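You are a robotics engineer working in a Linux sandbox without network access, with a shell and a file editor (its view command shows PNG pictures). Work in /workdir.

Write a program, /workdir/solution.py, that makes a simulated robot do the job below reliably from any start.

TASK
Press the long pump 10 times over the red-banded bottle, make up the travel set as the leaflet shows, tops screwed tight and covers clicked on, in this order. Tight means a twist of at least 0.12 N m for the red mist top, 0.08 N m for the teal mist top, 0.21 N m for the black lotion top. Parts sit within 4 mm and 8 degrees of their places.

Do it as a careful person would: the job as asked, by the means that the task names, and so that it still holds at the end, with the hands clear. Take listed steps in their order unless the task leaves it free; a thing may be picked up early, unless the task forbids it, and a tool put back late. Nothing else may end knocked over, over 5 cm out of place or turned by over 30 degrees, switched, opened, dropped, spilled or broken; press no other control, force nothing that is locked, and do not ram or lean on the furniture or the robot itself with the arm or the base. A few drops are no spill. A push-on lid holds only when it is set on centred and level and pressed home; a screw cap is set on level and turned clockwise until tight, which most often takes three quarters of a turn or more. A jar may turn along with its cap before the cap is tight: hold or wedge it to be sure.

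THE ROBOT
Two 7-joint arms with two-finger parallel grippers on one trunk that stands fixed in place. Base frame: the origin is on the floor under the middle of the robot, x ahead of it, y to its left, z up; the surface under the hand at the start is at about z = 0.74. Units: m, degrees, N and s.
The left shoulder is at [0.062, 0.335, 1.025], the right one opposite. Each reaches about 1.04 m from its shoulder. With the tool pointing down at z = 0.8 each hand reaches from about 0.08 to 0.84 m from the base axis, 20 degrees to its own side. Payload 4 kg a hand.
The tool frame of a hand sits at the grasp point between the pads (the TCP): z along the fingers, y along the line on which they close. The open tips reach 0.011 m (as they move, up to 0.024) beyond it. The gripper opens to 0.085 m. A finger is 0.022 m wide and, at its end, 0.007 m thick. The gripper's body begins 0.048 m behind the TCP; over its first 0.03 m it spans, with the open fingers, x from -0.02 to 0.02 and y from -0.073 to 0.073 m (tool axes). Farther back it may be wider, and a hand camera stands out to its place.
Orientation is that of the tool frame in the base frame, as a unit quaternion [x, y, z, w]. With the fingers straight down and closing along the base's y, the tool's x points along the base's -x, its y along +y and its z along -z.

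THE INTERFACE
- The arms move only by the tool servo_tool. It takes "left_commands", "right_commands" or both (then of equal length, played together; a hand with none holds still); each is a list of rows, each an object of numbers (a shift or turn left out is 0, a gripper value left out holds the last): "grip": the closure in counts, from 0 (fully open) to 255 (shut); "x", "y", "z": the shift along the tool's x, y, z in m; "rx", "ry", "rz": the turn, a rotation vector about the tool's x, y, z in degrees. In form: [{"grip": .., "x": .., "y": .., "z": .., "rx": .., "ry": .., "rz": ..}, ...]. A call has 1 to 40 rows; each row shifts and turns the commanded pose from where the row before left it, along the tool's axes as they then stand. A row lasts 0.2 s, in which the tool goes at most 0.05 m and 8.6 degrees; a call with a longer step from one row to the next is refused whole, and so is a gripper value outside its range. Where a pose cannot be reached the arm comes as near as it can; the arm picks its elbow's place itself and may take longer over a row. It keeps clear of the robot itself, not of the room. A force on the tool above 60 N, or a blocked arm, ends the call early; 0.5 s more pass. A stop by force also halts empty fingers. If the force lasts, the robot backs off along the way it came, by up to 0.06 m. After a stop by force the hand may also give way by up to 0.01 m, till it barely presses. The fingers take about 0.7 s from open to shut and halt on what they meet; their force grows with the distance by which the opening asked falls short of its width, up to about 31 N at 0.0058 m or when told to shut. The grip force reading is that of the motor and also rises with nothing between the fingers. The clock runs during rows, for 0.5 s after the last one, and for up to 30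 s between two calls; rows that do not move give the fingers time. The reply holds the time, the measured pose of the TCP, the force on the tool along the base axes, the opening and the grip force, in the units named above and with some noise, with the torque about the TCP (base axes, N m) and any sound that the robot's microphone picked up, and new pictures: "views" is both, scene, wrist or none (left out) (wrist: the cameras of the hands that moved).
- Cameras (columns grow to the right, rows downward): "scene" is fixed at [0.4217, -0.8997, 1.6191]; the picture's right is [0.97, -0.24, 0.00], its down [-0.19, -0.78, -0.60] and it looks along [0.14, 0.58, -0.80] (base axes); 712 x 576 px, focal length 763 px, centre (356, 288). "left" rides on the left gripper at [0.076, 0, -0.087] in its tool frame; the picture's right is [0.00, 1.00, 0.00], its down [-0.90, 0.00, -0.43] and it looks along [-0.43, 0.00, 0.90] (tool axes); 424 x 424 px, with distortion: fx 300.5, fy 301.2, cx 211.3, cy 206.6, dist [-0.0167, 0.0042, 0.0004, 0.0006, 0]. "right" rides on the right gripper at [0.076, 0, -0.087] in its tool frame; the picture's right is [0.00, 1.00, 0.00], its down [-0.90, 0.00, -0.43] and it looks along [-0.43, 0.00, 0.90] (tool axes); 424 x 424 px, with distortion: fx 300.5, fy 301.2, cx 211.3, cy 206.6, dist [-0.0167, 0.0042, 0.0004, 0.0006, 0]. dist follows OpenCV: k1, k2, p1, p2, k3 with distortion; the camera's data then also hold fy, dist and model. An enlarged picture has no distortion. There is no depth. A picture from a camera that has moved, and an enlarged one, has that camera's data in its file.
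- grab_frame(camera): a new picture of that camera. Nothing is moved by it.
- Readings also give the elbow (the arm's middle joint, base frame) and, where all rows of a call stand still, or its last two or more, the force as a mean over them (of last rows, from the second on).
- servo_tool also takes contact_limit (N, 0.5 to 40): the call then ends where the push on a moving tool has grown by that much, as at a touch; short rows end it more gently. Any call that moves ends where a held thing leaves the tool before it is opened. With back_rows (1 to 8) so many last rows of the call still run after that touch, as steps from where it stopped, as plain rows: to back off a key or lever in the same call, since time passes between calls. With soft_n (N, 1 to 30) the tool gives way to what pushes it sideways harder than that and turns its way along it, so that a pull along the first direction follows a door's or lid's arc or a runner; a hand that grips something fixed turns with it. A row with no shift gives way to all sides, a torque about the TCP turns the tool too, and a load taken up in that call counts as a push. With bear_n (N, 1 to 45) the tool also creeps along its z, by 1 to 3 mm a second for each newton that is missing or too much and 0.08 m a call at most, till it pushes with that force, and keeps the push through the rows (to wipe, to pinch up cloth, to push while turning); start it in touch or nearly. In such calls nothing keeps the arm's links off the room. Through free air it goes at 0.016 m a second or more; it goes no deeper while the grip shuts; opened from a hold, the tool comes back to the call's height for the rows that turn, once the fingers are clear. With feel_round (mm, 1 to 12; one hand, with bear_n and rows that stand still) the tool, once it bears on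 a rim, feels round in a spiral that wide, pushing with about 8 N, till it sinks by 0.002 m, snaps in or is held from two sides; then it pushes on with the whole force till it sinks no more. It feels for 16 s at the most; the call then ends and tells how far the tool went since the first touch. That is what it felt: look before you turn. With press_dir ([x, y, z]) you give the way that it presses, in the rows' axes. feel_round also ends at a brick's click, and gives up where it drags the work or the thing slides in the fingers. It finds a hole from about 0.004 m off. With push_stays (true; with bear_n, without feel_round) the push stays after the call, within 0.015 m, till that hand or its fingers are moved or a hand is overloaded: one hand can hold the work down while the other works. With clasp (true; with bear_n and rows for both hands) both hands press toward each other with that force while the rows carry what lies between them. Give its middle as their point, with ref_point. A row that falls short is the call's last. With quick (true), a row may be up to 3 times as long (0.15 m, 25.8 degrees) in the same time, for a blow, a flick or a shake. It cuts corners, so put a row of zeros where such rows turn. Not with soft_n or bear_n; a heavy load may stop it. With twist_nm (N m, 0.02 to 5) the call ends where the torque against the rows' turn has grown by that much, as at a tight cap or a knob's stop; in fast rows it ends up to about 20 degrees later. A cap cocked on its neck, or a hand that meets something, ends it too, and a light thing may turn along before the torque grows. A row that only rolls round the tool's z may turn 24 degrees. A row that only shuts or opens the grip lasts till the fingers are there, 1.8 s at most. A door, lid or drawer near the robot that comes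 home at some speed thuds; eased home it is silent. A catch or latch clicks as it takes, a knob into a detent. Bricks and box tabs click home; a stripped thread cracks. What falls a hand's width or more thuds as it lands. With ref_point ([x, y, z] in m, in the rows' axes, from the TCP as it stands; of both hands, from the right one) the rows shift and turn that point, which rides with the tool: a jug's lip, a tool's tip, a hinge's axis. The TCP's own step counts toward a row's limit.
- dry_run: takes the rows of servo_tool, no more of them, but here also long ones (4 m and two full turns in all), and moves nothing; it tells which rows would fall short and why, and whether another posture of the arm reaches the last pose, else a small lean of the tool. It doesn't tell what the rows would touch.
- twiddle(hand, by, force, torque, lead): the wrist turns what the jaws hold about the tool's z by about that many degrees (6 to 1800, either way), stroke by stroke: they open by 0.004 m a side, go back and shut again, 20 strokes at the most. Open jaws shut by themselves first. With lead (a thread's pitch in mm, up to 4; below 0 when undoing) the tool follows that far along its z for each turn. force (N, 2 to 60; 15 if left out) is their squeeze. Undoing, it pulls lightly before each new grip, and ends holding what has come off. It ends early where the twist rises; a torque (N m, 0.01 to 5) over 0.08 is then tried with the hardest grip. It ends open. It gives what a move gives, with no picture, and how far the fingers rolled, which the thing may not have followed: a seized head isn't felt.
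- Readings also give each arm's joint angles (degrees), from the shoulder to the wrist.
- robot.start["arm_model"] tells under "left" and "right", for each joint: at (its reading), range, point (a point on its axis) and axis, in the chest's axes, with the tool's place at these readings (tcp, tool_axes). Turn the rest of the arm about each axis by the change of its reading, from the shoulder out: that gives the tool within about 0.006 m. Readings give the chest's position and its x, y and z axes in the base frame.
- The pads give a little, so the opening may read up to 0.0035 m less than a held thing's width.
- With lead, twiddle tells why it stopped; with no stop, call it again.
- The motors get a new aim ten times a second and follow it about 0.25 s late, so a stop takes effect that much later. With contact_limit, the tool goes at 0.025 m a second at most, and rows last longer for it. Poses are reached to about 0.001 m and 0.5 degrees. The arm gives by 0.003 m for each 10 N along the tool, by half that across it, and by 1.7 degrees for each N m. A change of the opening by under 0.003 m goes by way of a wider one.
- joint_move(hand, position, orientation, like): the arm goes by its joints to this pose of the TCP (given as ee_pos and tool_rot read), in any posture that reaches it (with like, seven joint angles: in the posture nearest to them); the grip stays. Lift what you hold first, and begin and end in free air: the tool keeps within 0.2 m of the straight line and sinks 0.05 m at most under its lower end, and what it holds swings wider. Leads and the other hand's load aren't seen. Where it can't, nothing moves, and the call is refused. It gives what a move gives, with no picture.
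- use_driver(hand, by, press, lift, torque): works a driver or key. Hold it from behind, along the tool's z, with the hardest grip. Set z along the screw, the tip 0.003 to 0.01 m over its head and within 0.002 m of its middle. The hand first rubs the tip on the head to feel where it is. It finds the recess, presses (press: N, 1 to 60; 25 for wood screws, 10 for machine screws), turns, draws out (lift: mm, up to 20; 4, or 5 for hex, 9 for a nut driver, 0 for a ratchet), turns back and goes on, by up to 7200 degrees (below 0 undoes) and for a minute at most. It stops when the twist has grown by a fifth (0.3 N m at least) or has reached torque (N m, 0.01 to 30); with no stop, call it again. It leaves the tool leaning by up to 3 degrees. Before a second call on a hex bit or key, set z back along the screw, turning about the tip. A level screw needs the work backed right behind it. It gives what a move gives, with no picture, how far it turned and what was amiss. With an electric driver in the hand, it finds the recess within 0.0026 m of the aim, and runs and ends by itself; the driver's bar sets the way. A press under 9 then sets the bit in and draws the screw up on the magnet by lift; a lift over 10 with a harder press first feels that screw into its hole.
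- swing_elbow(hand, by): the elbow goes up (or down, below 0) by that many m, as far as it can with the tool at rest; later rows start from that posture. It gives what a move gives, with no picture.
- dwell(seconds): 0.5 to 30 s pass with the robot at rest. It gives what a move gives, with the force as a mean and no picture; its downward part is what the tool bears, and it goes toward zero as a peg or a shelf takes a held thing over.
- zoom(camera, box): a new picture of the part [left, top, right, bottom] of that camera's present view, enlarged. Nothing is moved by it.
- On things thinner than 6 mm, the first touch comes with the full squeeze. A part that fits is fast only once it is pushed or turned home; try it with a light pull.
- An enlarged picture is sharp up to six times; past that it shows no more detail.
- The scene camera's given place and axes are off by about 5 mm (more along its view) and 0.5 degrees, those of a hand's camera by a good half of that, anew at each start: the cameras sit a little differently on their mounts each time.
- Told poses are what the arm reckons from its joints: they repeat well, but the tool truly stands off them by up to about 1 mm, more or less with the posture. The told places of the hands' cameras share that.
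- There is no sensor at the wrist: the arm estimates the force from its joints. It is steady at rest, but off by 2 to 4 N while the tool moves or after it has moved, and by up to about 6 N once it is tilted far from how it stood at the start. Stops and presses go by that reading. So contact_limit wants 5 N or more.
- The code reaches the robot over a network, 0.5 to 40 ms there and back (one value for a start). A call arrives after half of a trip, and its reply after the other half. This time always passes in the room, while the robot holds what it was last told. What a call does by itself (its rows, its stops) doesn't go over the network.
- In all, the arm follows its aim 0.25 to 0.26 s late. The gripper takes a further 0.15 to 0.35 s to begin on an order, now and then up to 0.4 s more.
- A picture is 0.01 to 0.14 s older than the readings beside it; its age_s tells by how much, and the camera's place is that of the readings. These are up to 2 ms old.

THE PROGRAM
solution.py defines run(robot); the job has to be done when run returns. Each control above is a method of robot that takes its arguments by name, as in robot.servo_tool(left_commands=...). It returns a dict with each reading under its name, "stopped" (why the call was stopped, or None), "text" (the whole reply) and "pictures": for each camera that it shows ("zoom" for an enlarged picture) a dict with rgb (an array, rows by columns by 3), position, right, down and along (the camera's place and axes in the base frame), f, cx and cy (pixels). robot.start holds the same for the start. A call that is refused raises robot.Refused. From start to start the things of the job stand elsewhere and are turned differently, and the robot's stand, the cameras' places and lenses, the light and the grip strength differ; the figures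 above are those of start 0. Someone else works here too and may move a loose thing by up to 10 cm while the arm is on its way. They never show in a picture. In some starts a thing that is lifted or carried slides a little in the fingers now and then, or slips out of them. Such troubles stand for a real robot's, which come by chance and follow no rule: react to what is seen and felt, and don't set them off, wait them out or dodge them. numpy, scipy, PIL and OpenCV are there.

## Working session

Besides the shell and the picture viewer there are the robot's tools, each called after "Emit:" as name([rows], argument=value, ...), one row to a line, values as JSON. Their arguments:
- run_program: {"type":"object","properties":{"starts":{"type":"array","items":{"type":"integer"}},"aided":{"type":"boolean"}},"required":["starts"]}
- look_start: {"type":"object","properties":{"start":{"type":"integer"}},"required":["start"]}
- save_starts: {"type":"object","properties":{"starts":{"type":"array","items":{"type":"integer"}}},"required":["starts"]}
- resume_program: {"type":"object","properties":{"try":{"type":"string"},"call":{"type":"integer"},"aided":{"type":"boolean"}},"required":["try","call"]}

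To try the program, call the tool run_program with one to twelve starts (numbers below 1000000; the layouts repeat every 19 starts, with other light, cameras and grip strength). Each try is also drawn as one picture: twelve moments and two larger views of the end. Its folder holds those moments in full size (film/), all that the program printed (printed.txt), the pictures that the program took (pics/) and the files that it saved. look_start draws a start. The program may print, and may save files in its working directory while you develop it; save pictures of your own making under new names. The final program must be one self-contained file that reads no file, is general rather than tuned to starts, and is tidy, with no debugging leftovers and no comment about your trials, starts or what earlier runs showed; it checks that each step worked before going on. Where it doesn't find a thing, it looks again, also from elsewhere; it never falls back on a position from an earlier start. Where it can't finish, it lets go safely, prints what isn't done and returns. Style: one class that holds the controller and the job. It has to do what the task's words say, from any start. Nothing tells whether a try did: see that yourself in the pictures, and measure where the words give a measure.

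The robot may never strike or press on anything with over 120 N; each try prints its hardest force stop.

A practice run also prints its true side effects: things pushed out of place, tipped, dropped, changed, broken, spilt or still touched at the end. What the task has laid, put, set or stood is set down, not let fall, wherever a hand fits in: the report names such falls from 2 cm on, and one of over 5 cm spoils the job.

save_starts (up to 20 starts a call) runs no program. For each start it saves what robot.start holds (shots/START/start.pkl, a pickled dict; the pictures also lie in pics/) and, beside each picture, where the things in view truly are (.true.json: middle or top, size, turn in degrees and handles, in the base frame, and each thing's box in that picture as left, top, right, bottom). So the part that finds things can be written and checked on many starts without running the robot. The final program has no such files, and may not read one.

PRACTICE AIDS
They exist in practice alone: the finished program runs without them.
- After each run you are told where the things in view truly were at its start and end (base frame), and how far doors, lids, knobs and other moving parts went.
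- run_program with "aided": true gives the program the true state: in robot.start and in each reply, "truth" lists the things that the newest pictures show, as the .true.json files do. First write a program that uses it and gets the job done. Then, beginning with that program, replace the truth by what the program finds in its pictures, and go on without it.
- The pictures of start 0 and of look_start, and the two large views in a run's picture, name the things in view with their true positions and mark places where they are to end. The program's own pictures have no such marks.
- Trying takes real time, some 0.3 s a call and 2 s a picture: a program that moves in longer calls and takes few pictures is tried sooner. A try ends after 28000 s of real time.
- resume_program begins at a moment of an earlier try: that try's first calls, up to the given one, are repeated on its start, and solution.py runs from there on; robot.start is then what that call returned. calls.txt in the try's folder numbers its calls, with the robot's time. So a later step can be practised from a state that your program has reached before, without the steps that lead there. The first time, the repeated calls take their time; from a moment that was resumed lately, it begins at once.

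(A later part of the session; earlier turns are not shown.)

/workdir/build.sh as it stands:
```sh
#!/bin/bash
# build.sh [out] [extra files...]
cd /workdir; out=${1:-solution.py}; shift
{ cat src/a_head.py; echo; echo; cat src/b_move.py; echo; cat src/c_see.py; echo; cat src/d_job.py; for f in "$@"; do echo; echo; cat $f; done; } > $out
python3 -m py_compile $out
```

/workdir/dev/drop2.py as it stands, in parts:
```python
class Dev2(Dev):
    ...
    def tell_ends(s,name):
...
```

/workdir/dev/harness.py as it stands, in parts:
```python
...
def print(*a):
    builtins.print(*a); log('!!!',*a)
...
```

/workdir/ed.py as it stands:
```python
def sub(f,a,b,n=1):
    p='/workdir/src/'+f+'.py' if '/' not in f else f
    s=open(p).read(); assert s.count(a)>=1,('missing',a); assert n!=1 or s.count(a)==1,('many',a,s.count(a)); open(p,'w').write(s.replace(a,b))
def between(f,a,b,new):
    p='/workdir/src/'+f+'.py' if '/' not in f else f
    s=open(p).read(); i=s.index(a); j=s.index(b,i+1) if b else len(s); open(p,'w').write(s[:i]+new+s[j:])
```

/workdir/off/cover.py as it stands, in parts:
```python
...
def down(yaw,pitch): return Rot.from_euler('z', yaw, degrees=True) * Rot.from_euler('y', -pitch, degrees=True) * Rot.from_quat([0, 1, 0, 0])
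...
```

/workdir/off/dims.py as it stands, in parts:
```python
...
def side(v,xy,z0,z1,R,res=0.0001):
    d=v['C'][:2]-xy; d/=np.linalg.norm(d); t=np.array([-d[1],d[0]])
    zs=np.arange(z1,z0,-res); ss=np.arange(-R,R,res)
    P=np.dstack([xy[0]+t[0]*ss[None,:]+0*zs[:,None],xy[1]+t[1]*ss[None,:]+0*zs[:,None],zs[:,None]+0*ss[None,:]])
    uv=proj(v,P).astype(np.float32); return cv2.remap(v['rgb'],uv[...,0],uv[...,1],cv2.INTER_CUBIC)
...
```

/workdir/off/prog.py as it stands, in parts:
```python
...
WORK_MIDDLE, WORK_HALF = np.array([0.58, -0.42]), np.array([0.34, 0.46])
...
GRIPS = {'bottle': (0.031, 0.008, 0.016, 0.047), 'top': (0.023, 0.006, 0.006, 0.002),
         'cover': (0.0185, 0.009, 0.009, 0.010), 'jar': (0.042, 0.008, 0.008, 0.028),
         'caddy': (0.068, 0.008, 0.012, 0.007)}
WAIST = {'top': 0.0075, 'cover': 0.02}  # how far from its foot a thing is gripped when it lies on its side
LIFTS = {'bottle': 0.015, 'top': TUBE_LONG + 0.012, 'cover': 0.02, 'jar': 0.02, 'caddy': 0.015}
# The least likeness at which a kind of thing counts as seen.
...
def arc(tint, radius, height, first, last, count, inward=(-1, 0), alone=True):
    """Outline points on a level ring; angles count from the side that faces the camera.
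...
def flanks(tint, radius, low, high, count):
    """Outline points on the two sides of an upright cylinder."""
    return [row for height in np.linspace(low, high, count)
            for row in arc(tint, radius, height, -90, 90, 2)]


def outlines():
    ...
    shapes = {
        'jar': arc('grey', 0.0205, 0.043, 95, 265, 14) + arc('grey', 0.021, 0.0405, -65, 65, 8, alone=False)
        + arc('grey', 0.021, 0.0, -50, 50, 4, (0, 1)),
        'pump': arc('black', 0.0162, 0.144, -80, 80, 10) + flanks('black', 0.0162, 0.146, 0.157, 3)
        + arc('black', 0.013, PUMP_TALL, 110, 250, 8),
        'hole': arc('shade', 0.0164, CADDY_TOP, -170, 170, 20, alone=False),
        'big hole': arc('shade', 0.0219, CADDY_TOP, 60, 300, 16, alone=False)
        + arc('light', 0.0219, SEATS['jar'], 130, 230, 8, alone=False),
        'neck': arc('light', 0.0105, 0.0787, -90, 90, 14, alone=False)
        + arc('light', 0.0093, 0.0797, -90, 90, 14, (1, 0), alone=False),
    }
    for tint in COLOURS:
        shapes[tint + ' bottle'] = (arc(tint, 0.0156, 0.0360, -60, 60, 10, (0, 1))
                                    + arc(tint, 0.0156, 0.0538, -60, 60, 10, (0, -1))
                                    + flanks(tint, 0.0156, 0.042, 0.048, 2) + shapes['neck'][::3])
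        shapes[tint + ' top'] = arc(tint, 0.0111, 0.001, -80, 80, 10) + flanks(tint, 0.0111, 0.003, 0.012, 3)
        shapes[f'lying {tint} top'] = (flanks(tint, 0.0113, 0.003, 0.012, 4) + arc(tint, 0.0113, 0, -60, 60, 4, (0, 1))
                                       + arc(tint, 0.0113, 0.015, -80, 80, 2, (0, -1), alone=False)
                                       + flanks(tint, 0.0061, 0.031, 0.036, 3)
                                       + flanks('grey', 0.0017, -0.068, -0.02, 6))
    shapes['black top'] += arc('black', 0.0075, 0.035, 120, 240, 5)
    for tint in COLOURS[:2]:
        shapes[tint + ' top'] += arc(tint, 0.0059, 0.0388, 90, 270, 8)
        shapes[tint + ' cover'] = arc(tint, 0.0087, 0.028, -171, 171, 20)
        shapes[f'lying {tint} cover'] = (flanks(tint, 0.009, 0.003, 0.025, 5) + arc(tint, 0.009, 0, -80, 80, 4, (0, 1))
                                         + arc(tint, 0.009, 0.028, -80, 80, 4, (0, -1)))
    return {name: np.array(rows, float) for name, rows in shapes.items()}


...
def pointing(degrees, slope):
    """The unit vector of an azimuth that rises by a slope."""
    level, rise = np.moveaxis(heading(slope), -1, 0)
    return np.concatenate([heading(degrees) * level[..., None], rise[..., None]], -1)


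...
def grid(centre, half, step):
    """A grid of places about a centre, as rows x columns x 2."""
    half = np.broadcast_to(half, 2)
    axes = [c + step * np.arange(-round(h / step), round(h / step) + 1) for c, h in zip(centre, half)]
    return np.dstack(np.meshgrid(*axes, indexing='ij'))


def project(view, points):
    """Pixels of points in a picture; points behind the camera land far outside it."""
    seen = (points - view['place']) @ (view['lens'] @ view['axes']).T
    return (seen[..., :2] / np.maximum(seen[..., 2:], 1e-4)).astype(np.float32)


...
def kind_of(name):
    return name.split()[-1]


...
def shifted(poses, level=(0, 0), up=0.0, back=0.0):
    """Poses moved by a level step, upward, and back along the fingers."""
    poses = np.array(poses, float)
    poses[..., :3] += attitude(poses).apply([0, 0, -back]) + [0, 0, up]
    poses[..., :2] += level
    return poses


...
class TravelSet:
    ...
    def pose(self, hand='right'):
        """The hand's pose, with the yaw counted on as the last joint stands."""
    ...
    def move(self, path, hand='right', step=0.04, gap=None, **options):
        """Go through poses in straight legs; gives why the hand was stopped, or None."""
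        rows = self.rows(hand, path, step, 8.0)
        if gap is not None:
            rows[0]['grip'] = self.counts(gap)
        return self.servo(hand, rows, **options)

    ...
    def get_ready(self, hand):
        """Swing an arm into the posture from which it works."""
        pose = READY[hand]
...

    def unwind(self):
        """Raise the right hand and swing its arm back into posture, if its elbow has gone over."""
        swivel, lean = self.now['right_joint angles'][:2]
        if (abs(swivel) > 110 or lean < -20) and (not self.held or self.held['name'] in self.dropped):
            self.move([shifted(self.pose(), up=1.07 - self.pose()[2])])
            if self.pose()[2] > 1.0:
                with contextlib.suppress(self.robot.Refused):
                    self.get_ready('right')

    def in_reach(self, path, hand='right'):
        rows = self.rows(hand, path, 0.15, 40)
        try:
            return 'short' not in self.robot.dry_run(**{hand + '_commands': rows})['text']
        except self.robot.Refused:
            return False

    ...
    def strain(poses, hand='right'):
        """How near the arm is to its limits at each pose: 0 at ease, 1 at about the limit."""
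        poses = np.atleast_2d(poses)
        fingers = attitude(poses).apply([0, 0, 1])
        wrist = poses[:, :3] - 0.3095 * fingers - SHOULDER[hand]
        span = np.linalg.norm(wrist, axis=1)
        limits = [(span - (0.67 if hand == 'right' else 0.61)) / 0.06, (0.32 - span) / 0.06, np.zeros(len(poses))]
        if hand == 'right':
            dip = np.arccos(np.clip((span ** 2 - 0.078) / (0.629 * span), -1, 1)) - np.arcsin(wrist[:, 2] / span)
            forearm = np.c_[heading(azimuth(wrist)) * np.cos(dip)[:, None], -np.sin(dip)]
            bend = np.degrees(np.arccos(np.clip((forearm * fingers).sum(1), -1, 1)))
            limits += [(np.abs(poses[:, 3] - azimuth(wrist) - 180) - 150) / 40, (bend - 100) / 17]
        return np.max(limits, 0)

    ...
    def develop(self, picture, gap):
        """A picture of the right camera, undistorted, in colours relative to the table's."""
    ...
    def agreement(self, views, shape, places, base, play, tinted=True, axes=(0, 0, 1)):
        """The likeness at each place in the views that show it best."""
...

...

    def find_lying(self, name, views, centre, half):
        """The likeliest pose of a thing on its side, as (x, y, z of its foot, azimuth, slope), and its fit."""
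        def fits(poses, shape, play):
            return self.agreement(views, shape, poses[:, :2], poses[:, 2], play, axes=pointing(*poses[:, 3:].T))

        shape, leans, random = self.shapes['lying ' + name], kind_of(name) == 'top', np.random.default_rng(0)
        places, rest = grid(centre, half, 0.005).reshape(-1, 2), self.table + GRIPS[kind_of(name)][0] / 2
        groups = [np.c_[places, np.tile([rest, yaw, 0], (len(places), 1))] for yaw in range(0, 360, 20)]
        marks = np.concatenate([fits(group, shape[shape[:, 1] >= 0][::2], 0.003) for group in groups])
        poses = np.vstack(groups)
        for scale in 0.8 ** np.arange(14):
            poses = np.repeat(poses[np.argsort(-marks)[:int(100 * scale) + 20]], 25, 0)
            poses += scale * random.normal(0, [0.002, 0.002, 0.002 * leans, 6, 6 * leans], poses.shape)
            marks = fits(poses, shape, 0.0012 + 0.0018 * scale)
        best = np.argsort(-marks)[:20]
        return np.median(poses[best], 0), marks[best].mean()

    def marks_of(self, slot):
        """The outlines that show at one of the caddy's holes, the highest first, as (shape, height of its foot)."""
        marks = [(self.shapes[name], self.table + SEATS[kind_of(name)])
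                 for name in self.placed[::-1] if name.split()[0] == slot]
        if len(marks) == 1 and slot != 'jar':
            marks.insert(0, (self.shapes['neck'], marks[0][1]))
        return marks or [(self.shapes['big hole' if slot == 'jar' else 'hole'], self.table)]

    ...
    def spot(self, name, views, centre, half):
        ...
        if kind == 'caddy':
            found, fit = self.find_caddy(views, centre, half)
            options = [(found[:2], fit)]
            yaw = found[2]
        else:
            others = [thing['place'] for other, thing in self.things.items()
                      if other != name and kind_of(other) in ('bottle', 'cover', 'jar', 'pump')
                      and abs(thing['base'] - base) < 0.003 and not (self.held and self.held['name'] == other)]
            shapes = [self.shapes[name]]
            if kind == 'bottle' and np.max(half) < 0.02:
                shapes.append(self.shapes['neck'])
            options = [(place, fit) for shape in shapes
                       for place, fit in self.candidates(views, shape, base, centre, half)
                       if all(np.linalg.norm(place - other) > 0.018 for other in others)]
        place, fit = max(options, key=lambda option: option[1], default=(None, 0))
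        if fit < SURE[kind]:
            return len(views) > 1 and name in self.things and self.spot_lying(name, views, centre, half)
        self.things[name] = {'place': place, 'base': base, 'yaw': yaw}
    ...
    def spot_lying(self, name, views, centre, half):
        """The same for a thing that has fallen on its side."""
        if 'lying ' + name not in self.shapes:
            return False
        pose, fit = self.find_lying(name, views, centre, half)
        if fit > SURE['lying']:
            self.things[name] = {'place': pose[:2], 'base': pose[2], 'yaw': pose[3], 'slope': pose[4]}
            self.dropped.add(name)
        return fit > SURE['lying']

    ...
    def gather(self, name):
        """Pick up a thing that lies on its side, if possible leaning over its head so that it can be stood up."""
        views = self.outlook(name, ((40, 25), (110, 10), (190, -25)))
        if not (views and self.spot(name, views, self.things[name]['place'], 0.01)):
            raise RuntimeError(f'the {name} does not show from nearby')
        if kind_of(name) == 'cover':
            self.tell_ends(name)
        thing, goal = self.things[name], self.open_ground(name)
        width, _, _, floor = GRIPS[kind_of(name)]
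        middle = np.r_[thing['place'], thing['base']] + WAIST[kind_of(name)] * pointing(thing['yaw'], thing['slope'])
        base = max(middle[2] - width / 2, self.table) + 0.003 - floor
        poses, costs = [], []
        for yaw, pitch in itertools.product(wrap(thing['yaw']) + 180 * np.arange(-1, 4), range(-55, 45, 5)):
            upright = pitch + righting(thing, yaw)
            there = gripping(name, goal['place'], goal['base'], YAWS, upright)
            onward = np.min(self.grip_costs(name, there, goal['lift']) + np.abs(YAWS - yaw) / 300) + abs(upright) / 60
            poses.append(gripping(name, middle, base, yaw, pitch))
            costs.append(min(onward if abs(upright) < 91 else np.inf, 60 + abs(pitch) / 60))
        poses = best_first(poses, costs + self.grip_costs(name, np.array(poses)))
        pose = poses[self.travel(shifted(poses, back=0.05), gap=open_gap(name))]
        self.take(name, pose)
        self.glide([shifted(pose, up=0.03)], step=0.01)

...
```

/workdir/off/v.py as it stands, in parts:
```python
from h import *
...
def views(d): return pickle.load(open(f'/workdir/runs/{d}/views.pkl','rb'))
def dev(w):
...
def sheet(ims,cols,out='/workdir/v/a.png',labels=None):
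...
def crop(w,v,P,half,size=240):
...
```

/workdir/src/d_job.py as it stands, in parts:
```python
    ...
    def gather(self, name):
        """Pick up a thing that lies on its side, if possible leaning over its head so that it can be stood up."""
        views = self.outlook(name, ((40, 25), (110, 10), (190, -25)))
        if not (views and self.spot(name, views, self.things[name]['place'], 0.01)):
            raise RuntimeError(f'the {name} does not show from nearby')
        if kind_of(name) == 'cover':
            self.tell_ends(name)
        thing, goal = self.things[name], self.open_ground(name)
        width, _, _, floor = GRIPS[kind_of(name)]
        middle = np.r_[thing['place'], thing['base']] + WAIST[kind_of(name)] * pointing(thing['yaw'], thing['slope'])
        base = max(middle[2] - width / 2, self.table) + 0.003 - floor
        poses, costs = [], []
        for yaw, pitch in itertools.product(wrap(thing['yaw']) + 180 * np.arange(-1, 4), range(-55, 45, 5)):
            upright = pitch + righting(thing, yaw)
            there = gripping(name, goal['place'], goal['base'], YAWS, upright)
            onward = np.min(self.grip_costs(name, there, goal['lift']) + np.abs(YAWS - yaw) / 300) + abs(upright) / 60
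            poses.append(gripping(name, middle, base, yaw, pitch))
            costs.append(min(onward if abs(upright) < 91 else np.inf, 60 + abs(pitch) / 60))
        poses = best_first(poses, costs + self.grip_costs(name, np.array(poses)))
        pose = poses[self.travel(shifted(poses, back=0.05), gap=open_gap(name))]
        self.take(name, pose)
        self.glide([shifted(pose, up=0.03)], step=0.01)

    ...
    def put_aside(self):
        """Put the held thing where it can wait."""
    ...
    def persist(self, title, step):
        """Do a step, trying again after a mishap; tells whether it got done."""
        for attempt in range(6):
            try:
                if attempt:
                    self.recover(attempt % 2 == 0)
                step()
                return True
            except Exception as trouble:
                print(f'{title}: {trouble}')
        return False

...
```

```bash
cd /workdir && n=$(grep -n "== recover black top" runs/030_start9/log.txt | cut -d: -f1); sed -n "$n,+62p" runs/030_start9/log.txt | cut -c1-200
```

```text
== recover black top
  #320 357.7 r26  [ 0.3646 -0.3886  0.9463] y38.5 p20.2 F [1.2, -0.1, -0.8] Tz 0.0 g 0.0853 j [-98, 30, -93, 128, -157, -42, 31]  
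  #321 358.4 r1 views=wrist [ 0.3647 -0.3884  0.9464] y38.4 p20.2 F [1.0, -0.5, -2.0] Tz -0.1 g 0.0853 j [-98, 30, -93, 128, -157, -41, 31]  
  #323 360.5 r7  [ 0.4167 -0.3844  0.9555] y88.2 p10.3 F [1.1, 0.0, 0.0] Tz 0.0 g 0.0853 j [-68, 44, -87, 107, -144, -70, 60]  
  #324 361.2 r1 views=wrist [ 0.4164 -0.3845  0.9555] y88.0 p10.2 F [0.9, 0.2, -0.3] Tz 0.03 g 0.0853 j [-69, 44, -87, 107, -144, -70, 60]  
  #326 363.9 r10  [ 0.3963 -0.3369  0.9592] y159.0 p-10.0 F [-0.2, -0.7, -2.6] Tz -0.06 g 0.0853 j [-59, 45, -102, 120, -125, -76, 96]  
  #327 364.6 r1 views=wrist [ 0.3964 -0.337   0.9593] y158.8 p-10.0 F [-0.1, -1.8, -2.2] Tz -0.1 g 0.0853 j [-59, 45, -102, 120, -125, -76, 96]  
    lying 3 fit 0.60 [  0.4317  -0.3877   0.7548 194.2663  11.8926] err [ 0.3  0.6 -1.6] slope 10 age 0
    spot True fit 0.18 black top err [-24.3  -5.7] tilt 80 z [0.732, 0.771]/0.7548 yaw -167.0/-166 (age 0)
  #329 370.4 r17  [ 0.3603 -0.4324  0.9395] y31.7 p25.0 F [1.3, 1.1, -1.3] Tz -0.11 g 0.0853 j [-107, 35, -92, 129, -154, -38, 32]  
  #330 371.1 r1 views=wrist [ 0.3605 -0.4321  0.9396] y31.7 p25.0 F [0.7, 0.4, -0.6] Tz -0.12 g 0.0853 j [-107, 35, -92, 129, -154, -38, 32]  
  #332 373.6 r9  [ 0.4395 -0.4254  0.9555] y102.0 p10.1 F [-0.6, -0.2, -1.3] Tz -0.24 g 0.0853 j [-66, 50, -87, 98, -139, -80, 75]  
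  #333 374.3 r1 views=wrist [ 0.4393 -0.4256  0.9556] y101.8 p10.0 F [0.5, -0.1, -0.7] Tz -0.13 g 0.0853 j [-66, 50, -87, 98, -139, -80, 75]  
  #335 377.3 r11  [ 0.3563 -0.3901  0.9966] y181.9 p-25.3 F [1.1, -0.7, -0.7] Tz -0.12 g 0.0853 j [-84, 55, -130, 132, -119, -78, 118]  
  #336 378.0 r1 views=wrist [ 0.3564 -0.3898  0.9966] y181.9 p-25.1 F [1.6, -1.5, -1.8] Tz -0.11 g 0.0853 j [-84, 55, -130, 132, -119, -78, 118]  
    lying 3 fit 0.59 [  0.4317  -0.3875   0.7546 193.9094  10.2541] err [ 0.5  0.7 -1. ] slope 10 age 0
    spot True fit 0.00 black top err [-24.3  -5.5] tilt 80 z [0.732, 0.771]/0.7546 yaw -167.0/-166 (age 0)
  #338 386.6 r24  [ 0.4128 -0.3916  0.8218] y14.0 p9.9 F [1.5, -1.0, 0.3] Tz 0.1 g 0.0356 j [-46, 32, -43, 129, -134, -24, -18]  
  #339 389.1 r10 conta=7 [ 0.4219 -0.391   0.7739] y14.1 p9.9 F [0.2, -0.3, 0.5] Tz -0.13 g 0.0356 j [-34, 36, -28, 130, -123, -14, -28]  
  #340 389.8 r1  [ 0.4208 -0.3906  0.7726] y14.1 p9.9 F [1.5, 0.2, -0.4] Tz -0.16 g 0.0356 j [-34, 36, -28, 130, -123, -14, -29]  
  #341 390.6 r1  [ 0.4213 -0.3895  0.7727] y14.1 p10.1 F [0.2, 0.9, 0.2] Tz -0.13 g 0.0356 j [-34, 36, -28, 130, -123, -14, -29]  
  #342 391.7 r1  [ 0.4214 -0.3896  0.7728] y14.1 p10.1 F [-0.6, 0.3, -0.1] Tz -0.2 g 0.0232 j [-34, 36, -28, 130, -123, -14, -29]  
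  #343 393.0 r4  [ 0.4212 -0.3899  0.8033] y14.1 p10.1 F [0.4, -0.1, 0.4] Tz -0.18 g 0.0232 j [-41, 34, -38, 129, -130, -21, -22]  
  #345 398.4 r23  [ 0.6579 -0.1313  0.9252] y139.8 p-70.0 F [-1.7, -1.5, -0.1] Tz 0.03 g 0.0232 j [26, 60, -36, 86, -80, -96, 42]  
      ~ IN HAND black lotion top [-0.4 -0.7 -0.6] [0.669, -0.14, 0.886] yaw -39.0 tilt 1
  #346 399.1 r1  [ 0.657  -0.1314  0.9249] y139.8 p-69.9 F [0.4, -1.8, -1.6] Tz -0.04 g 0.0232 j [26, 60, -36, 86, -81, -96, 41]  
  #347 400.2 r3 conta=7 [ 0.6563 -0.1299  0.9111] y139.7 p-69.5 F [0.4, -2.3, -0.6] Tz -0.08 g 0.0232 j [26, 61, -35, 86, -81, -95, 40]  
  #348 401.0 r1  [ 0.6564 -0.1303  0.912 ] y139.7 p-69.9 F [-1.3, 0.2, -2.2] Tz -0.26 g 0.0232 j [27, 61, -35, 86, -80, -95, 40]  
  #349 401.7 r1 views=wrist [ 0.6563 -0.1303  0.9118] y139.7 p-69.9 F [-0.3, -0.5, -0.7] Tz -0.14 g 0.0232 j [27, 61, -35, 86, -80, -95, 40]  
    lined up black top err [ 0.6 -1.7] tilt 1 z [0.826, 0.918]/0.8983 yaw -40.0/-40 (age 0) pitch -69.74585666623548 foot [-0.0071 -0.      0.0197]
  #350 406.5 r20 conta=6 [ 0.6567 -0.1299  0.8417] y139.8 p-69.6 F [-0.4, -1.4, 1.3] Tz 0.08 g 0.0228 j [28, 69, -33, 85, -78, -94, 34] stopped in row 20 (right hand): the force on the tool changed by
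    lower left 0.0013 black top err [ 0.9 -1.2] tilt 1 z [0.756, 0.848]/0.8281 yaw -40.0/-40 (age 0)
  #351 407.6 r1  [ 0.6559 -0.1296  0.8416] y139.8 p-69.6 F [-1.2, -1.6, -0.5] Tz 0.1 g 0.0356 j [28, 69, -33, 85, -78, -94, 34]  
      ~ black lotion top [0.668, -0.139, 0.802] -> [0.669, -0.142, 0.793] yaw -54.0 tilt 0
  #352 408.9 r4  [ 0.6054 -0.0878  0.8657] y139.8 p-69.6 F [-0.2, -1.5, -2.9] Tz -0.12 g 0.0356 j [34, 66, -35, 86, -83, -99, 33]  
    released black top err [-0.2  1.2] tilt 0 z [0.747, 0.838]/0.8199 yaw -54.0/-40 (age 0)
  #354 412.9 r16  [ 0.6319 -0.1986  0.9465] y57.6 p19.7 F [0.4, 1.3, -0.1] Tz -0.29 g 0.0848 j [-29, 53, -71, 80, -136, -62, 18]  
  #355 413.7 r1 views=wrist [ 0.6323 -0.1989  0.947 ] y57.8 p19.7 F [-0.2, 1.0, 0.0] Tz -0.14 g 0.0848 j [-29, 53, -71, 80, -136, -62, 18]  
  #357 415.7 r7  [ 0.6803 -0.1783  0.9552] y107.7 p10.1 F [1.7, -2.2, -0.4] Tz 0.05 g 0.0848 j [-8, 65, -73, 41, -129, -96, 75]  
  #358 416.4 r1 views=wrist [ 0.6802 -0.1775  0.9556] y107.7 p9.9 F [2.6, -0.3, -1.3] Tz -0.01 g 0.0848 j [-8, 65, -73, 41, -129, -96, 75]  
  #360 419.1 r10  [ 0.6459 -0.1407  0.9591] y177.6 p-10.1 F [2.9, -0.5, -1.4] Tz -0.17 g 0.0848 j [-9, 59, -78, 66, -114, -87, 123]  
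  #361 419.9 r1 views=wrist [ 0.6457 -0.1403  0.959 ] y177.4 p-10.0 F [2.5, 0.3, -2.4] Tz -0.1 g 0.0848 j [-9, 59, -78, 66, -114, -87, 123]  
    spot True fit 0.63 black top err [0.8 0.2] tilt 0 z [0.747, 0.838]/0.8199 yaw -54.0/-40 (age 0)
  #363 421.1 r2  [ 0.6097 -0.1423  0.9103] y180.5 p-10.1 F [1.1, 0.3, 0.5] Tz -0.01 g 0.0848 j [-13, 60, -78, 80, -112, -80, 117]  
  #364 421.8 r1 views=wrist [ 0.6098 -0.1424  0.9106] y180.5 p-9.9 F [3.6, -1.4, 0.3] Tz 0.04 g 0.0848 j [-13, 60, -78, 79, -113, -80, 118]  
    lotion -53.5 0.50 true -54.0 caddy -3.0 -3.0683421508940683
  #365 dry right hand would fall short: row 2, 3, 4 (row 2: joint 7 at its end (1 is at the shoulder); short by 0.004 m and 11.0 degrees; another posture of the arm reaches the last pose)
  #366 dry right hand would fall short: row 3, 4, 5 (row 3: joint 7 at its end (1 is at the shoulder); short by 0.005 m and 12.0 degrees; another posture of the arm reaches the last pose)
  #367 dry right hand would fall short: row 2, 3, 4, 5 (row 2: joint 7 at its end (1 is at the shoulder); short by 0.006 m and 11.0 degrees; another posture of the arm reaches the last pose)
  #368 dry right hand would fall short: row 2, 3, 4 (row 2: joint 7 at its end (1 is at the shoulder); short by 0.005 m and 12.0 degrees; another posture of the arm reaches the last pose)
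  #369 dry right hand would fall short: row 3, 4, 5 (row 3: joint 6, 7 at its end (1 is at the shoulder); short by 0.006 m and 12.0 degrees; another posture of the arm reaches the last pose)
  #370 dry right hand would fall short: row 2, 3, 4, 5 (row 2: joint 7 at its end (1 is at the shoulder); short by 0.007 m and 12.0 degrees; another posture of the arm reaches the last pose)
  #371 dry right hand would fall short: row 2, 3, 4 (row 2: joint 6, 7 at its end (1 is at the shoulder); short by 0.006 m and 13.0 degrees; another posture of the arm reaches the last pose)
  #372 dry right hand would fall short: row 3, 4, 5 (row 3: joint 6, 7 at its end (1 is at the shoulder); short by 0.007 m and 14.0 degrees; another posture of the arm reaches the last pose)
  #373 dry right hand would fall short: row 2, 3, 4, 5 (row 2: joint 6, 7 at its end (1 is at the shoulder); short by 0.007 m and 14.0 degrees; another posture of the arm reaches the last pose)
  #374 dry right hand would fall short: row 2, 3, 4 (row 2: joint 7 at its end (1 is at the shoulder); short by 0.005 m and 10.0 degrees; another posture of the arm reaches the last pose)
  #375 dry right hand would fall short: row 3, 4, 5 (row 3: joint 7 at its end (1 is at the shoulder); short by 0.005 m and 10.0 degrees; another posture of the arm reaches the last pose)
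  #376 dry right hand would fall short: row 2, 3, 4, 5 (row 2: joint 7 at its end (1 is at the shoulder); short by 0.006 m and 10.0 degrees; another posture of the arm reaches the last pose)
  #377 dry right hand would fall short: row 2, 3, 4 (row 2: joint 7 at its end (1 is at the shoulder); short by 0.007 m and 9.0 degrees; another posture of the arm reaches the last pose)
  #378 dry right hand would fall short: row 3, 4, 5 (row 3: joint 7 at its end (1 is at the shoulder); short by 0.006 m and 10.0 degrees; another posture of the arm reaches the last pose)
  #379 dry right hand would fall short: row 3, 4, 5 (row 3: joint 7 at its end (1 is at the shoulder); short by 0.017 m and 33.0 degrees; another posture of the arm reaches the last pose)
  #380 dry right hand would fall short: row 3, 4, 5 (row 3: joint 7 at its end (1 is at the shoulder); short by 0.008 m and 10.0 degrees; another posture of the arm reaches the last pose)
  #381 dry right hand would fall short: row 2, 3, 4, 5 (row 2: joint 7 at its end (1 is at the shoulder); short by 0.006 m and 10.0 degrees; another posture of the arm reaches the last pose)
```

```bash
cd /workdir && cat > off/q.py <<'E'
import re,glob,numpy as np,collections
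for d in sorted(glob.glob('runs/02[4-7]_*/log.txt')):
    J=[];T=[];title=''
    for l in open(d):
        if l.startswith('=='): title=l[3:].split('  call')[0]
        m=re.match(r'\s+#(\d+) [\d.]+ r\d+.*j \[(.*?)\]',l)
        if m: J.append(eval(m.group(2))); T.append(title)
    if not J: continue
    J=np.array(J); neg=J[:,5]<0
    print(d[5:-8],len(J),'j1',J[:,0].min(),J[:,0].max(),'j2',J[:,1].min(),'j5',J[:,4].min(),J[:,4].max(),'j6',J[:,5].min(),'neg',neg.sum(),dict(collections.Counter(np.array(T)[neg])) if neg.sum() else '')
E
python3 off/q.py
```

```text
024_start12 460 j1 -63 56 j2 8 j5 -70 70 j6 16 neg 0 
024_start13 396 j1 -55 81 j2 2 j5 -134 156 j6 18 neg 0 
024_start14 386 j1 -34 103 j2 -11 j5 -66 66 j6 -27 neg 8 {np.str_('1 filling the red bottle'): 8}
024_start15 372 j1 -24 88 j2 8 j5 -57 128 j6 20 neg 0 
024_start16 396 j1 -50 66 j2 8 j5 -65 120 j6 29 neg 0 
024_start17 414 j1 -22 53 j2 8 j5 -71 70 j6 15 neg 0 
024_start18 422 j1 -35 53 j2 8 j5 -71 119 j6 25 neg 0 
024_start20 482 j1 -38 52 j2 7 j5 -60 98 j6 35 neg 0 
024_start21 407 j1 -31 42 j2 8 j5 -71 75 j6 32 neg 0 
024_start23 446 j1 -28 44 j2 8 j5 -77 57 j6 23 neg 0 
024_start25 415 j1 -35 90 j2 6 j5 -64 107 j6 13 neg 0 
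024_start28 403 j1 -23 83 j2 -6 j5 -70 42 j6 -41 neg 8 {np.str_('1 filling the red bottle'): 8}
025_start28 49 j1 29 47 j2 17 j5 -39 -19 j6 39 neg 0 
027_start38 566 j1 -34 62 j2 5 j5 -65 88 j6 28 neg 0 
027_start47 396 j1 -24 81 j2 -5 j5 -71 44 j6 -44 neg 8 {np.str_('1 filling the red bottle'): 8}
027_start49 321 j1 -25 52 j2 8 j5 -63 63 j6 23 neg 0 
027_start50 402 j1 -64 56 j2 8 j5 -68 71 j6 16 neg 0 
027_start51 391 j1 -56 78 j2 2 j5 -135 156 j6 18 neg 0 
027_start52 383 j1 -33 104 j2 -14 j5 -65 64 j6 -26 neg 8 {np.str_('1 filling the red bottle'): 8}
027_start53 150 j1 -24 70 j2 8 j5 -35 96 j6 20 neg 0 
027_start54 392 j1 -51 64 j2 8 j5 -57 121 j6 29 neg 0 
027_start55 390 j1 -23 50 j2 8 j5 -70 74 j6 17 neg 0 
027_start56 445 j1 -40 53 j2 8 j5 -72 118 j6 24 neg 0 
```

```bash
cd /workdir && cp -r src src_030 && python3 - <<'E'
from ed import *
sub('a_head',"""WAIST = {'top': 0.0075, 'cover': 0.02}  # how far from its foot a thing is gripped when it lies on its side
""","""WAIST = 0.0075                          # how far from its foot a top is gripped when it lies on its side
""")
sub('a_head',"""        shapes[f'lying {tint} cover'] = (flanks(tint, 0.009, 0.003, 0.025, 5) + arc(tint, 0.009, 0, -80, 80, 4, (0, 1))
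                                         + arc(tint, 0.009, 0.028, -80, 80, 4, (0, -1)))
""","")
sub('a_head',"""        'neck': arc(""","""        'collar': [row for side in (-1, 1) for row in arc('black', 0.0113, 0.001, 50 * side, 90 * side, 4)
                   + arc('black', 0.0113, 0.014, 90 * side, 130 * side, 4)] + arc('black', 0.0113, 0.014, 160, 200, 3),
        'neck': arc(""")
sub('c_see',"""            shapes = [self.shapes[name]]
""","""            shapes = [self.shapes['collar' if name == 'black top' and len(views) == 1 else name]]
""")
between('c_see',"    def find_lying(","    def marks_of(",'''    def find_lying(self, name, views, centre, half):
        """The likeliest pose of a top on its side, as (x, y, z of its foot, azimuth, slope), and its fit."""
        def fits(poses, shape, play):
            return self.agreement(views, shape, poses[:, :2], poses[:, 2], play, axes=pointing(*poses[:, 3:].T))

        shape, random = self.shapes['lying ' + name], np.random.default_rng(0)
        places = grid(centre, half, 0.005).reshape(-1, 2)
        groups = [np.c_[places, np.tile([self.table + height, yaw, slope], (len(places), 1))]
                  for yaw in range(0, 360, 20) for height, slope in RESTS]
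        marks = np.concatenate([fits(group, shape[shape[:, 1] >= 0][::2], 0.003) for group in groups])
        poses = np.vstack(groups)
        for scale in 0.8 ** np.arange(14):
            poses = np.repeat(poses[np.argsort(-marks)[:int(100 * scale) + 20]], 25, 0)
            poses += scale * random.normal(0, [0.002, 0.002, 0.002, 6, 6], poses.shape)
            marks = fits(poses, shape, 0.0012 + 0.0018 * scale)
        best = np.argsort(-marks)[:20]
        return np.median(poses[best], 0), marks[best].mean()

''')
sub('a_head',"""LIFTS = {""","""RESTS = ((0.0115, 0), (0.025, 18), (0.039, 30))     # its foot's height and its slope, flat or propped up
LIFTS = {""")
sub('d_job',"""        if kind_of(name) == 'cover':
            self.tell_ends(name)
""","")
sub('d_job',"""        width, _, _, floor = GRIPS[kind_of(name)]
        middle = np.r_[thing['place'], thing['base']] + WAIST[kind_of(name)] * pointing(thing['yaw'], thing['slope'])
""","""        width, _, _, floor = GRIPS['top']
        middle = np.r_[thing['place'], thing['base']] + WAIST * pointing(thing['yaw'], thing['slope'])
""")
E
export PYTHONPATH=$PYTHONPATH:off OMP_NUM_THREADS=1; cat off/h.py; cat > off/q.py <<'E'
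from v import *
import time
W=views('030_start6')
idx=[i for i,w in enumerate(W) if 'black top' in w['title']]
for i in idx[:40]:
    w=W[i]; t=w['truth'].get('black lotion top'); print(i,w['n'],w['title'],w['pose'].round(2),t and (t['centre'],t.get('tilt'),t.get('yaw')))
E
python3 off/q.py
```

```text
import pickle,time,sys,subprocess,glob,os
subprocess.run(['/workdir/build.sh','off/prog.py'])
exec(open('/workdir/off/prog.py').read())
np.set_printoptions(precision=4,suppress=True,linewidth=200)
sys.path.insert(0,'/workdir')
class _R: start={}
def new(): return TravelSet(_R())
NAMES={'red bottle':'red-banded bottle','teal bottle':'teal-banded bottle','black bottle':'black-banded bottle','jar':'balm jar','red cover':'red cover','teal cover':'teal cover','red top':'red mist top','teal top':'teal mist top','black top':'black lotion top','caddy':'bamboo caddy','pump':'round sanitiser bottle'}
def load(s,n=10):
    D,T=pickle.load(open(f'/workdir/runs/013_start{s}/survey.pkl','rb')); t=new()
    V=[t.develop(d['pic'],0.085) for d in D[:n]]; return t,t.calibrate(V),T,D
133 421 drop black top [  0.69  -0.2    0.91 168.91 -30.07] None
134 424 drop black top [ 0.69 -0.26  0.95 50.66 20.09] None
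135 427 drop black top [ 0.73 -0.27  0.95 81.07 20.03] None
136 430 drop black top [  0.71  -0.2    0.96 170.54 -10.03] None
137 436 drop black top [  0.73  -0.2    0.85 168.9  -30.14] None
138 445 recover black top [ 0.52 -0.31  0.95 48.38 19.64] None
139 448 recover black top [ 0.57 -0.3   0.96 98.2  10.23] None
140 451 recover black top [  0.54  -0.26   0.96 168.13  -9.81] None
141 454 recover black top [  0.36  -0.6    1.06 -19.78  10.15] None
142 457 recover black top [ 0.56 -0.52  1.04  0.22 24.96] None
143 460 recover black top [ 0.54 -0.4   1.03  9.96 30.13] None
144 463 recover black top [ 0.48 -0.26  1.06 69.84 19.68] None
145 466 recover black top [ 0.56 -0.36  1.05 70.13 25.06] None
146 469 recover black top [ 0.5  -0.44  1.05 90.04 25.16] None
147 472 recover black top [  0.54  -0.5    1.08 175.    14.85] None
148 475 recover black top [  0.56  -0.36   1.08 189.86  14.9 ] None
149 478 recover black top [  0.44  -0.06   1.05 270.    -0.  ] None
150 481 recover black top [  0.56  -0.48   1.07 270.13  19.88] None
151 484 recover black top [  0.68  -0.42   1.04 284.74  25.2 ] None
152 487 recover black top [ 0.52 -0.31  0.95 48.89 20.46] None
153 490 recover black top [ 0.57 -0.3   0.96 98.14  9.68] None
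154 493 recover black top [  0.54  -0.26   0.96 168.12  -9.59] None
155 496 recover black top [  0.36  -0.6    1.06 -19.76  10.34] None
156 499 recover black top [ 0.56 -0.52  1.04 -0.11 24.96] None
157 502 recover black top [ 0.54 -0.4   1.03 10.13 30.04] None
158 505 recover black top [ 0.48 -0.26  1.06 69.99 19.93] None
159 508 recover black top [ 0.56 -0.36  1.05 69.82 24.8 ] None
160 511 recover black top [ 0.5  -0.44  1.05 89.98 25.24] None
161 514 recover black top [  0.54  -0.5    1.08 174.92  14.96] None
162 517 recover black top [  0.56  -0.36   1.08 190.21  15.13] None
163 520 recover black top [  0.44  -0.06   1.05 269.84  -0.16] None
164 523 recover black top [  0.56  -0.48   1.07 270.25  19.79] None
165 526 recover black top [  0.68  -0.42   1.04 284.76  24.92] None
166 529 recover black top [ 0.52 -0.31  0.95 48.53 20.18] None
167 532 recover black top [ 0.57 -0.3   0.96 98.26  9.8 ] None
168 535 recover black top [  0.54  -0.26   0.96 168.38 -10.01] None
169 538 recover black top [  0.36  -0.6    1.06 -19.79   9.93] None
170 541 recover black top [ 0.56 -0.52  1.04 -0.22 25.29] None
171 544 recover black top [ 0.54 -0.4   1.03 10.14 29.93] None
172 547 recover black top [ 0.48 -0.26  1.06 69.74 19.94] None
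```

```bash
cd /workdir && export PYTHONPATH=$PYTHONPATH:off OMP_NUM_THREADS=1; cat > off/q.py <<'E'
from v import *
import time
W=views('030_start6')
ims=[]
for ids,half in (([138,139,140],0.14),([152,153,154],0.14),(list(range(138,152)),0.14)):
    t,_=dev(W[ids[0]]); V=[dev(W[i])[1] for i in ids]
    t0=time.time(); p,f=t.find_lying('black top',V,t.things['black top']['place'],half); print(p,'%.2f'%f,'%.1fs'%(time.time()-t0))
    if len(ids)==3:
      for i,v in zip(ids,V):
        im,M=crop(W[i],v,p[:3],70,300)
        for h in np.arange(-0.073,0.04,0.008):
            u=project(v,p[:3]+h*pointing(p[3],p[4])); u=M@np.r_[u,1]; cv2.circle(im,(int(u[0]),int(u[1])),2,(0,255,0),-1)
        ims.append(im)
sheet(ims,3)
E
python3 off/q.py
```

```text
[  0.5159  -0.2759   0.7747 183.2284  27.2986] 0.56 2.8s
[  0.516   -0.2754   0.7744 182.6397  26.4586] 0.55 2.4s
[  0.5155  -0.2739   0.7707 181.1063  23.6247] 0.58 5.5s
```

View /workdir/v/a.png

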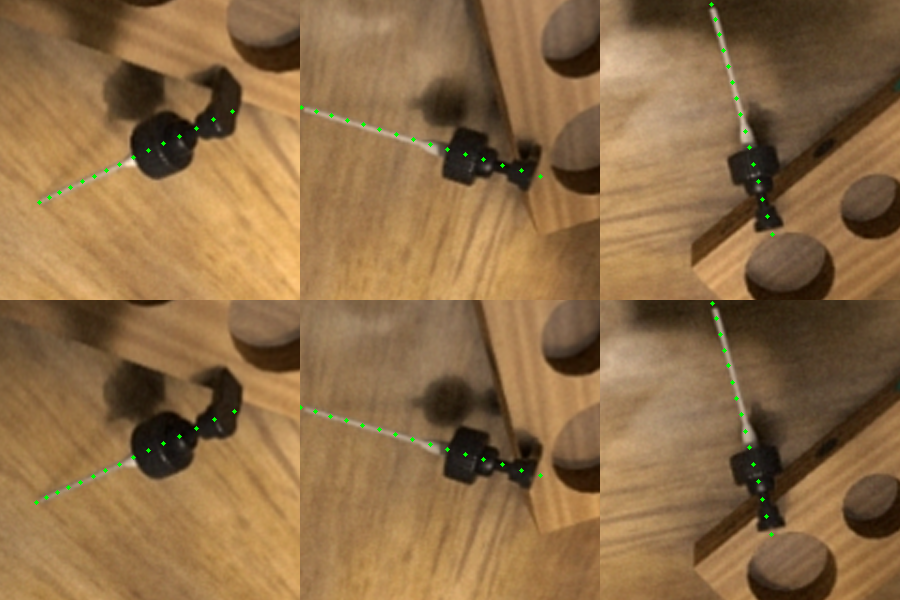

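```bash
cd /workdir && python3 - <<'E'
from ed import *
between('b_move',"    def unwind(self):","    def in_reach(",'''    def twisted(self):
        """Whether the right arm's elbow or wrist has gone over, which leaves it little room to move."""
        swivel, lean, _, _, roll, bend, _ = self.now['right_joint angles']
        return abs(swivel) > 110 or lean < -20 or (bend < 0 and abs(roll) > 100)

    def unwind(self):
        """Raise the right hand and swing its arm back into posture, unless it carries a thing upright."""
        if self.held and self.held['name'] not in self.dropped:
            return
        self.move([shifted(self.pose(), up=1.1 - self.pose()[2])])
        if self.pose()[2] > 1.02:
            with contextlib.suppress(self.robot.Refused):
                self.get_ready('right')

''')
sub('b_move',"""        if hand == 'right':
            self.unwind()
""","""        if hand == 'right' and self.twisted():
            self.unwind()
""")
E
grep -n "def recover" -A22 src/d_job.py
export PYTHONPATH=$PYTHONPATH:off OMP_NUM_THREADS=1; cat > off/q.py <<'E'
from v import *
from multiprocessing import Pool
def f(d):
    W=views(d); W=[w for w in W if w['title'] in('looking over the table','survey')][:11]
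    t,_=dev(W[-1]); Wl=views(d)[11]; t.mount,t.table=Wl['mount'],Wl['table']
    V=[t.develop(w['pic'],w['gap']) for w in W]; out=[]
    for n in ('red top','teal top','black top'):
        t0=time.process_time(); p,fit=t.find_lying(n,V,WORK_MIDDLE,WORK_HALF); out.append('%s %.2f %s %.0fs'%(n[:3],fit,p.round(2),time.process_time()-t0))
    return d,out
ds=[d.split('/')[1] for d in sorted(glob.glob('runs/024_*/views.pkl')+glob.glob('runs/027_*/views.pkl'))]
with Pool(os.cpu_count()) as P:
    for r in P.imap(f,ds[:16]): print(*r)
E
nproc; timeout 560 python3 off/q.py
```

```text
568:    def recover(self, let_go):
569-        """After a mishap, get both hands free of the work; let_go also has the load put down."""
570-        if self.held and self.held['name'] in self.placed:
571-            self.release()
572-        self.come_clear()
573-        if self.clasping:
574-            self.free_bottle()
575-        if self.held and let_go:
576-            self.put_aside()
577-
578-    def withdraw(self):
579-        """Put down what is still held and take both hands clear."""
580-        self.recover(True)
581-        if self.frame('left')[0][1] < READY['left'][1]:
582-            self.dismiss_left()
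583-        self.travel([shifted(self.pose(), up=up) for up in (0.1, 0.05, 0)])
584-
585-    def steps(self):
586-        return ([('looking over the table', self.survey), ('filling the red bottle', self.fill),
587-                 ('placing the caddy', self.place_caddy)]
588-                + [(f'the {tint} bottle', partial(self.stow, tint + ' bottle')) for tint in COLOURS]
589-                + [('bringing the left hand in', self.summon_left)]
590-                + [(f'the {tint} top', partial(self.screw_on, tint)) for tint in COLOURS]
1
024_start12 ['red 0.31 [  0.52   0.     0.76 280.13 -28.68] 21s', 'tea 0.19 [  0.68  -0.17   0.75 254.86   7.12] 19s', 'bla 0.25 [  0.25  -0.24   0.78 326.76  38.08] 18s']
024_start13 ['red 0.32 [  0.52  -0.01   0.77 278.53 -19.17] 21s', 'tea 0.25 [ 0.67 -0.25  0.79 58.95 28.67] 19s', 'bla 0.23 [  0.51   0.04   0.78 273.24  25.14] 18s']
024_start14 ['red 0.31 [  0.52  -0.05   0.76 279.55 -21.17] 18s', 'tea 0.22 [ 0.68 -0.31  0.79 46.31 41.25] 19s', 'bla 0.28 [  0.69  -0.04   0.77 247.74  35.8 ] 19s']
024_start15 ['red 0.31 [  0.63   0.04   0.77 251.62  -7.84] 19s', 'tea 0.32 [ 0.65 -0.19  0.79 65.1  37.95] 18s', 'bla 0.24 [  0.64  -0.05   0.77 241.16  23.72] 20s']
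024_start16 ['red 0.32 [  0.52   0.04   0.77 276.88 -12.11] 20s', 'tea 0.29 [ 0.68 -0.18  0.79 54.83 34.64] 21s', 'bla 0.28 [  0.71  -0.02   0.77 265.96  16.54] 19s']
024_start17 ['red 0.31 [  0.52   0.04   0.77 277.58 -13.38] 21s', 'tea 0.27 [ 0.69 -0.16  0.79 54.65 49.01] 21s', 'bla 0.20 [  0.25  -0.25   0.78 324.31  37.08] 20s']
024_start18 ['red 0.34 [  0.52   0.     0.76 278.84 -24.53] 18s', 'tea 0.24 [ 0.66 -0.22  0.79 55.25 27.2 ] 19s', 'bla 0.27 [  0.72  -0.34   0.78 203.87  39.49] 18s']
024_start20 ['red 0.30 [  0.52   0.     0.76 279.54 -27.14] 18s', 'tea 0.21 [ 0.67 -0.29  0.78 44.72 46.51] 18s', 'bla 0.24 [  0.51   0.04   0.78 273.89  24.89] 17s']
024_start21 ['red 0.29 [  0.52   0.     0.76 279.82 -28.35] 17s', 'tea 0.24 [ 0.69 -0.21  0.79 51.17 31.87] 18s', 'bla 0.23 [  0.51  -0.2    0.78 256.94  37.02] 18s']
024_start23 ['red 0.28 [  0.62  -0.01   0.76 253.58 -14.35] 16s', 'tea 0.22 [ 0.78 -0.21  0.79 50.22 47.33] 16s', 'bla 0.19 [ 0.8  -0.05  0.76 75.5   0.01] 17s']
024_start25 ['red 0.31 [  0.57  -0.01   0.77 278.82 -19.86] 18s', 'tea 0.33 [ 0.74 -0.28  0.79 37.7  37.5 ] 19s', 'bla 0.24 [  0.75  -0.41   0.78 192.37  33.58] 17s']
024_start28 ['red 0.28 [  0.57   0.04   0.77 254.86 -14.24] 16s', 'tea 0.30 [ 0.7  -0.21  0.79 57.22 52.62] 18s', 'bla 0.15 [  0.62  -0.05   0.76 247.39  21.68] 17s']
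027_start38 ['red 0.29 [  0.57   0.04   0.77 255.98 -12.63] 17s', 'tea 0.23 [ 0.77 -0.22  0.79 44.16 46.6 ] 17s', 'bla 0.24 [  0.81  -0.07   0.77 250.03  21.2 ] 18s']
027_start47 ['red 0.29 [  0.57   0.04   0.76 256.18 -13.89] 17s', 'tea 0.29 [ 0.7  -0.21  0.79 58.49 48.98] 17s', 'bla 0.25 [  0.7   -0.06   0.77 260.92  22.17] 17s']
027_start49 ['red 0.30 [  0.57   0.04   0.77 252.7  -12.92] 18s', 'tea 0.25 [ 0.74 -0.22  0.79 45.35 50.06] 18s', 'bla 0.27 [  0.77  -0.07   0.77 253.74  21.74] 18s']
027_start50 ['red 0.33 [  0.52  -0.     0.76 278.3  -26.93] 19s', 'tea 0.19 [  0.66  -0.21   0.76 246.74   9.28] 18s', 'bla 0.29 [  0.69   0.02   0.76 250.24  33.71] 17s']
```

```bash
cd /workdir && python3 - <<'E'
from ed import *
sub('d_job',"""        if self.held and let_go:
            self.put_aside()

""","""        if self.held and let_go:
            self.put_aside()
        elif let_go:
            self.unwind()

""")
sub('d_job','''let_go also has the load put down."""''','''let_go also has the right one begin afresh."""''')
sub('d_job',"for attempt in range(6):","for attempt in range(8):")
sub('d_job','''"""Pick up a thing that lies on its side, if possible leaning over its head so that it can be stood up."""''','''"""Pick up a top that lies on its side, if possible leaning over its head so that it can be stood up."""''')
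sub('c_see','''"""The same for a thing that has fallen on its side."""
        if 'lying ' + name not in self.shapes:''','''"""The same for a top that has fallen on its side."""
        if kind_of(name) != 'top':''')
E
grep -n "def withdraw" -A7 src/d_job.py; export PYTHONPATH=$PYTHONPATH:off OMP_NUM_THREADS=1; timeout 500 python3 off/dbg.py 0 4 2>&1 | tail -12; diff <(cat src_027/[a-d]_*.py) <(cat src/[a-d]_*.py) | grep -c '^[<>]'
```

```text
580:    def withdraw(self):
581-        """Put down what is still held and take both hands clear."""
582-        self.recover(True)
583-        if self.frame('left')[0][1] < READY['left'][1]:
584-            self.dismiss_left()
585-        self.travel([shifted(self.pose(), up=up) for up in (0.1, 0.05, 0)])
586-
587-    def steps(self):
0
The travel set is made up.
   rb y270 p50>300 | spot [ 0.47 -0.3 ] 30 way -60 | cc y67 p-0>210 | rb y300 p50>290 | tb y30 p0>30 | bb y210 p0>210 | rt y240 p-10 | tt y230 p-10 | bt y175 p-10 | rc y210 p-0>210 | tc y200 p0>200 | jj y250 p10>210
   sim 577 s, 345 calls, 48 pics, cpu 15
4
    tight: the jar 96 room 4.0 pose 87 [ 0.529 -0.428  0.915 40.    20.   ] ball [-0.006  0.     0.059  0.   ] vs black top strain 0.00
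The travel set is made up.
   rb y280 p50>290 | spot [ 0.59 -0.38] -142 way -52 | cc y219 p-0>218 | rb y290 p50>290 | tb y220 p-0>220 | bb y210 p-20>210 | rt y250 p-20 | tt y220 p-10 | bt y184 p-10 | rc y210 p0>210 | tc y140 p0>180 | jj y40 p20>40
   sim 573 s, 347 calls, 49 pics, cpu 16
218
```

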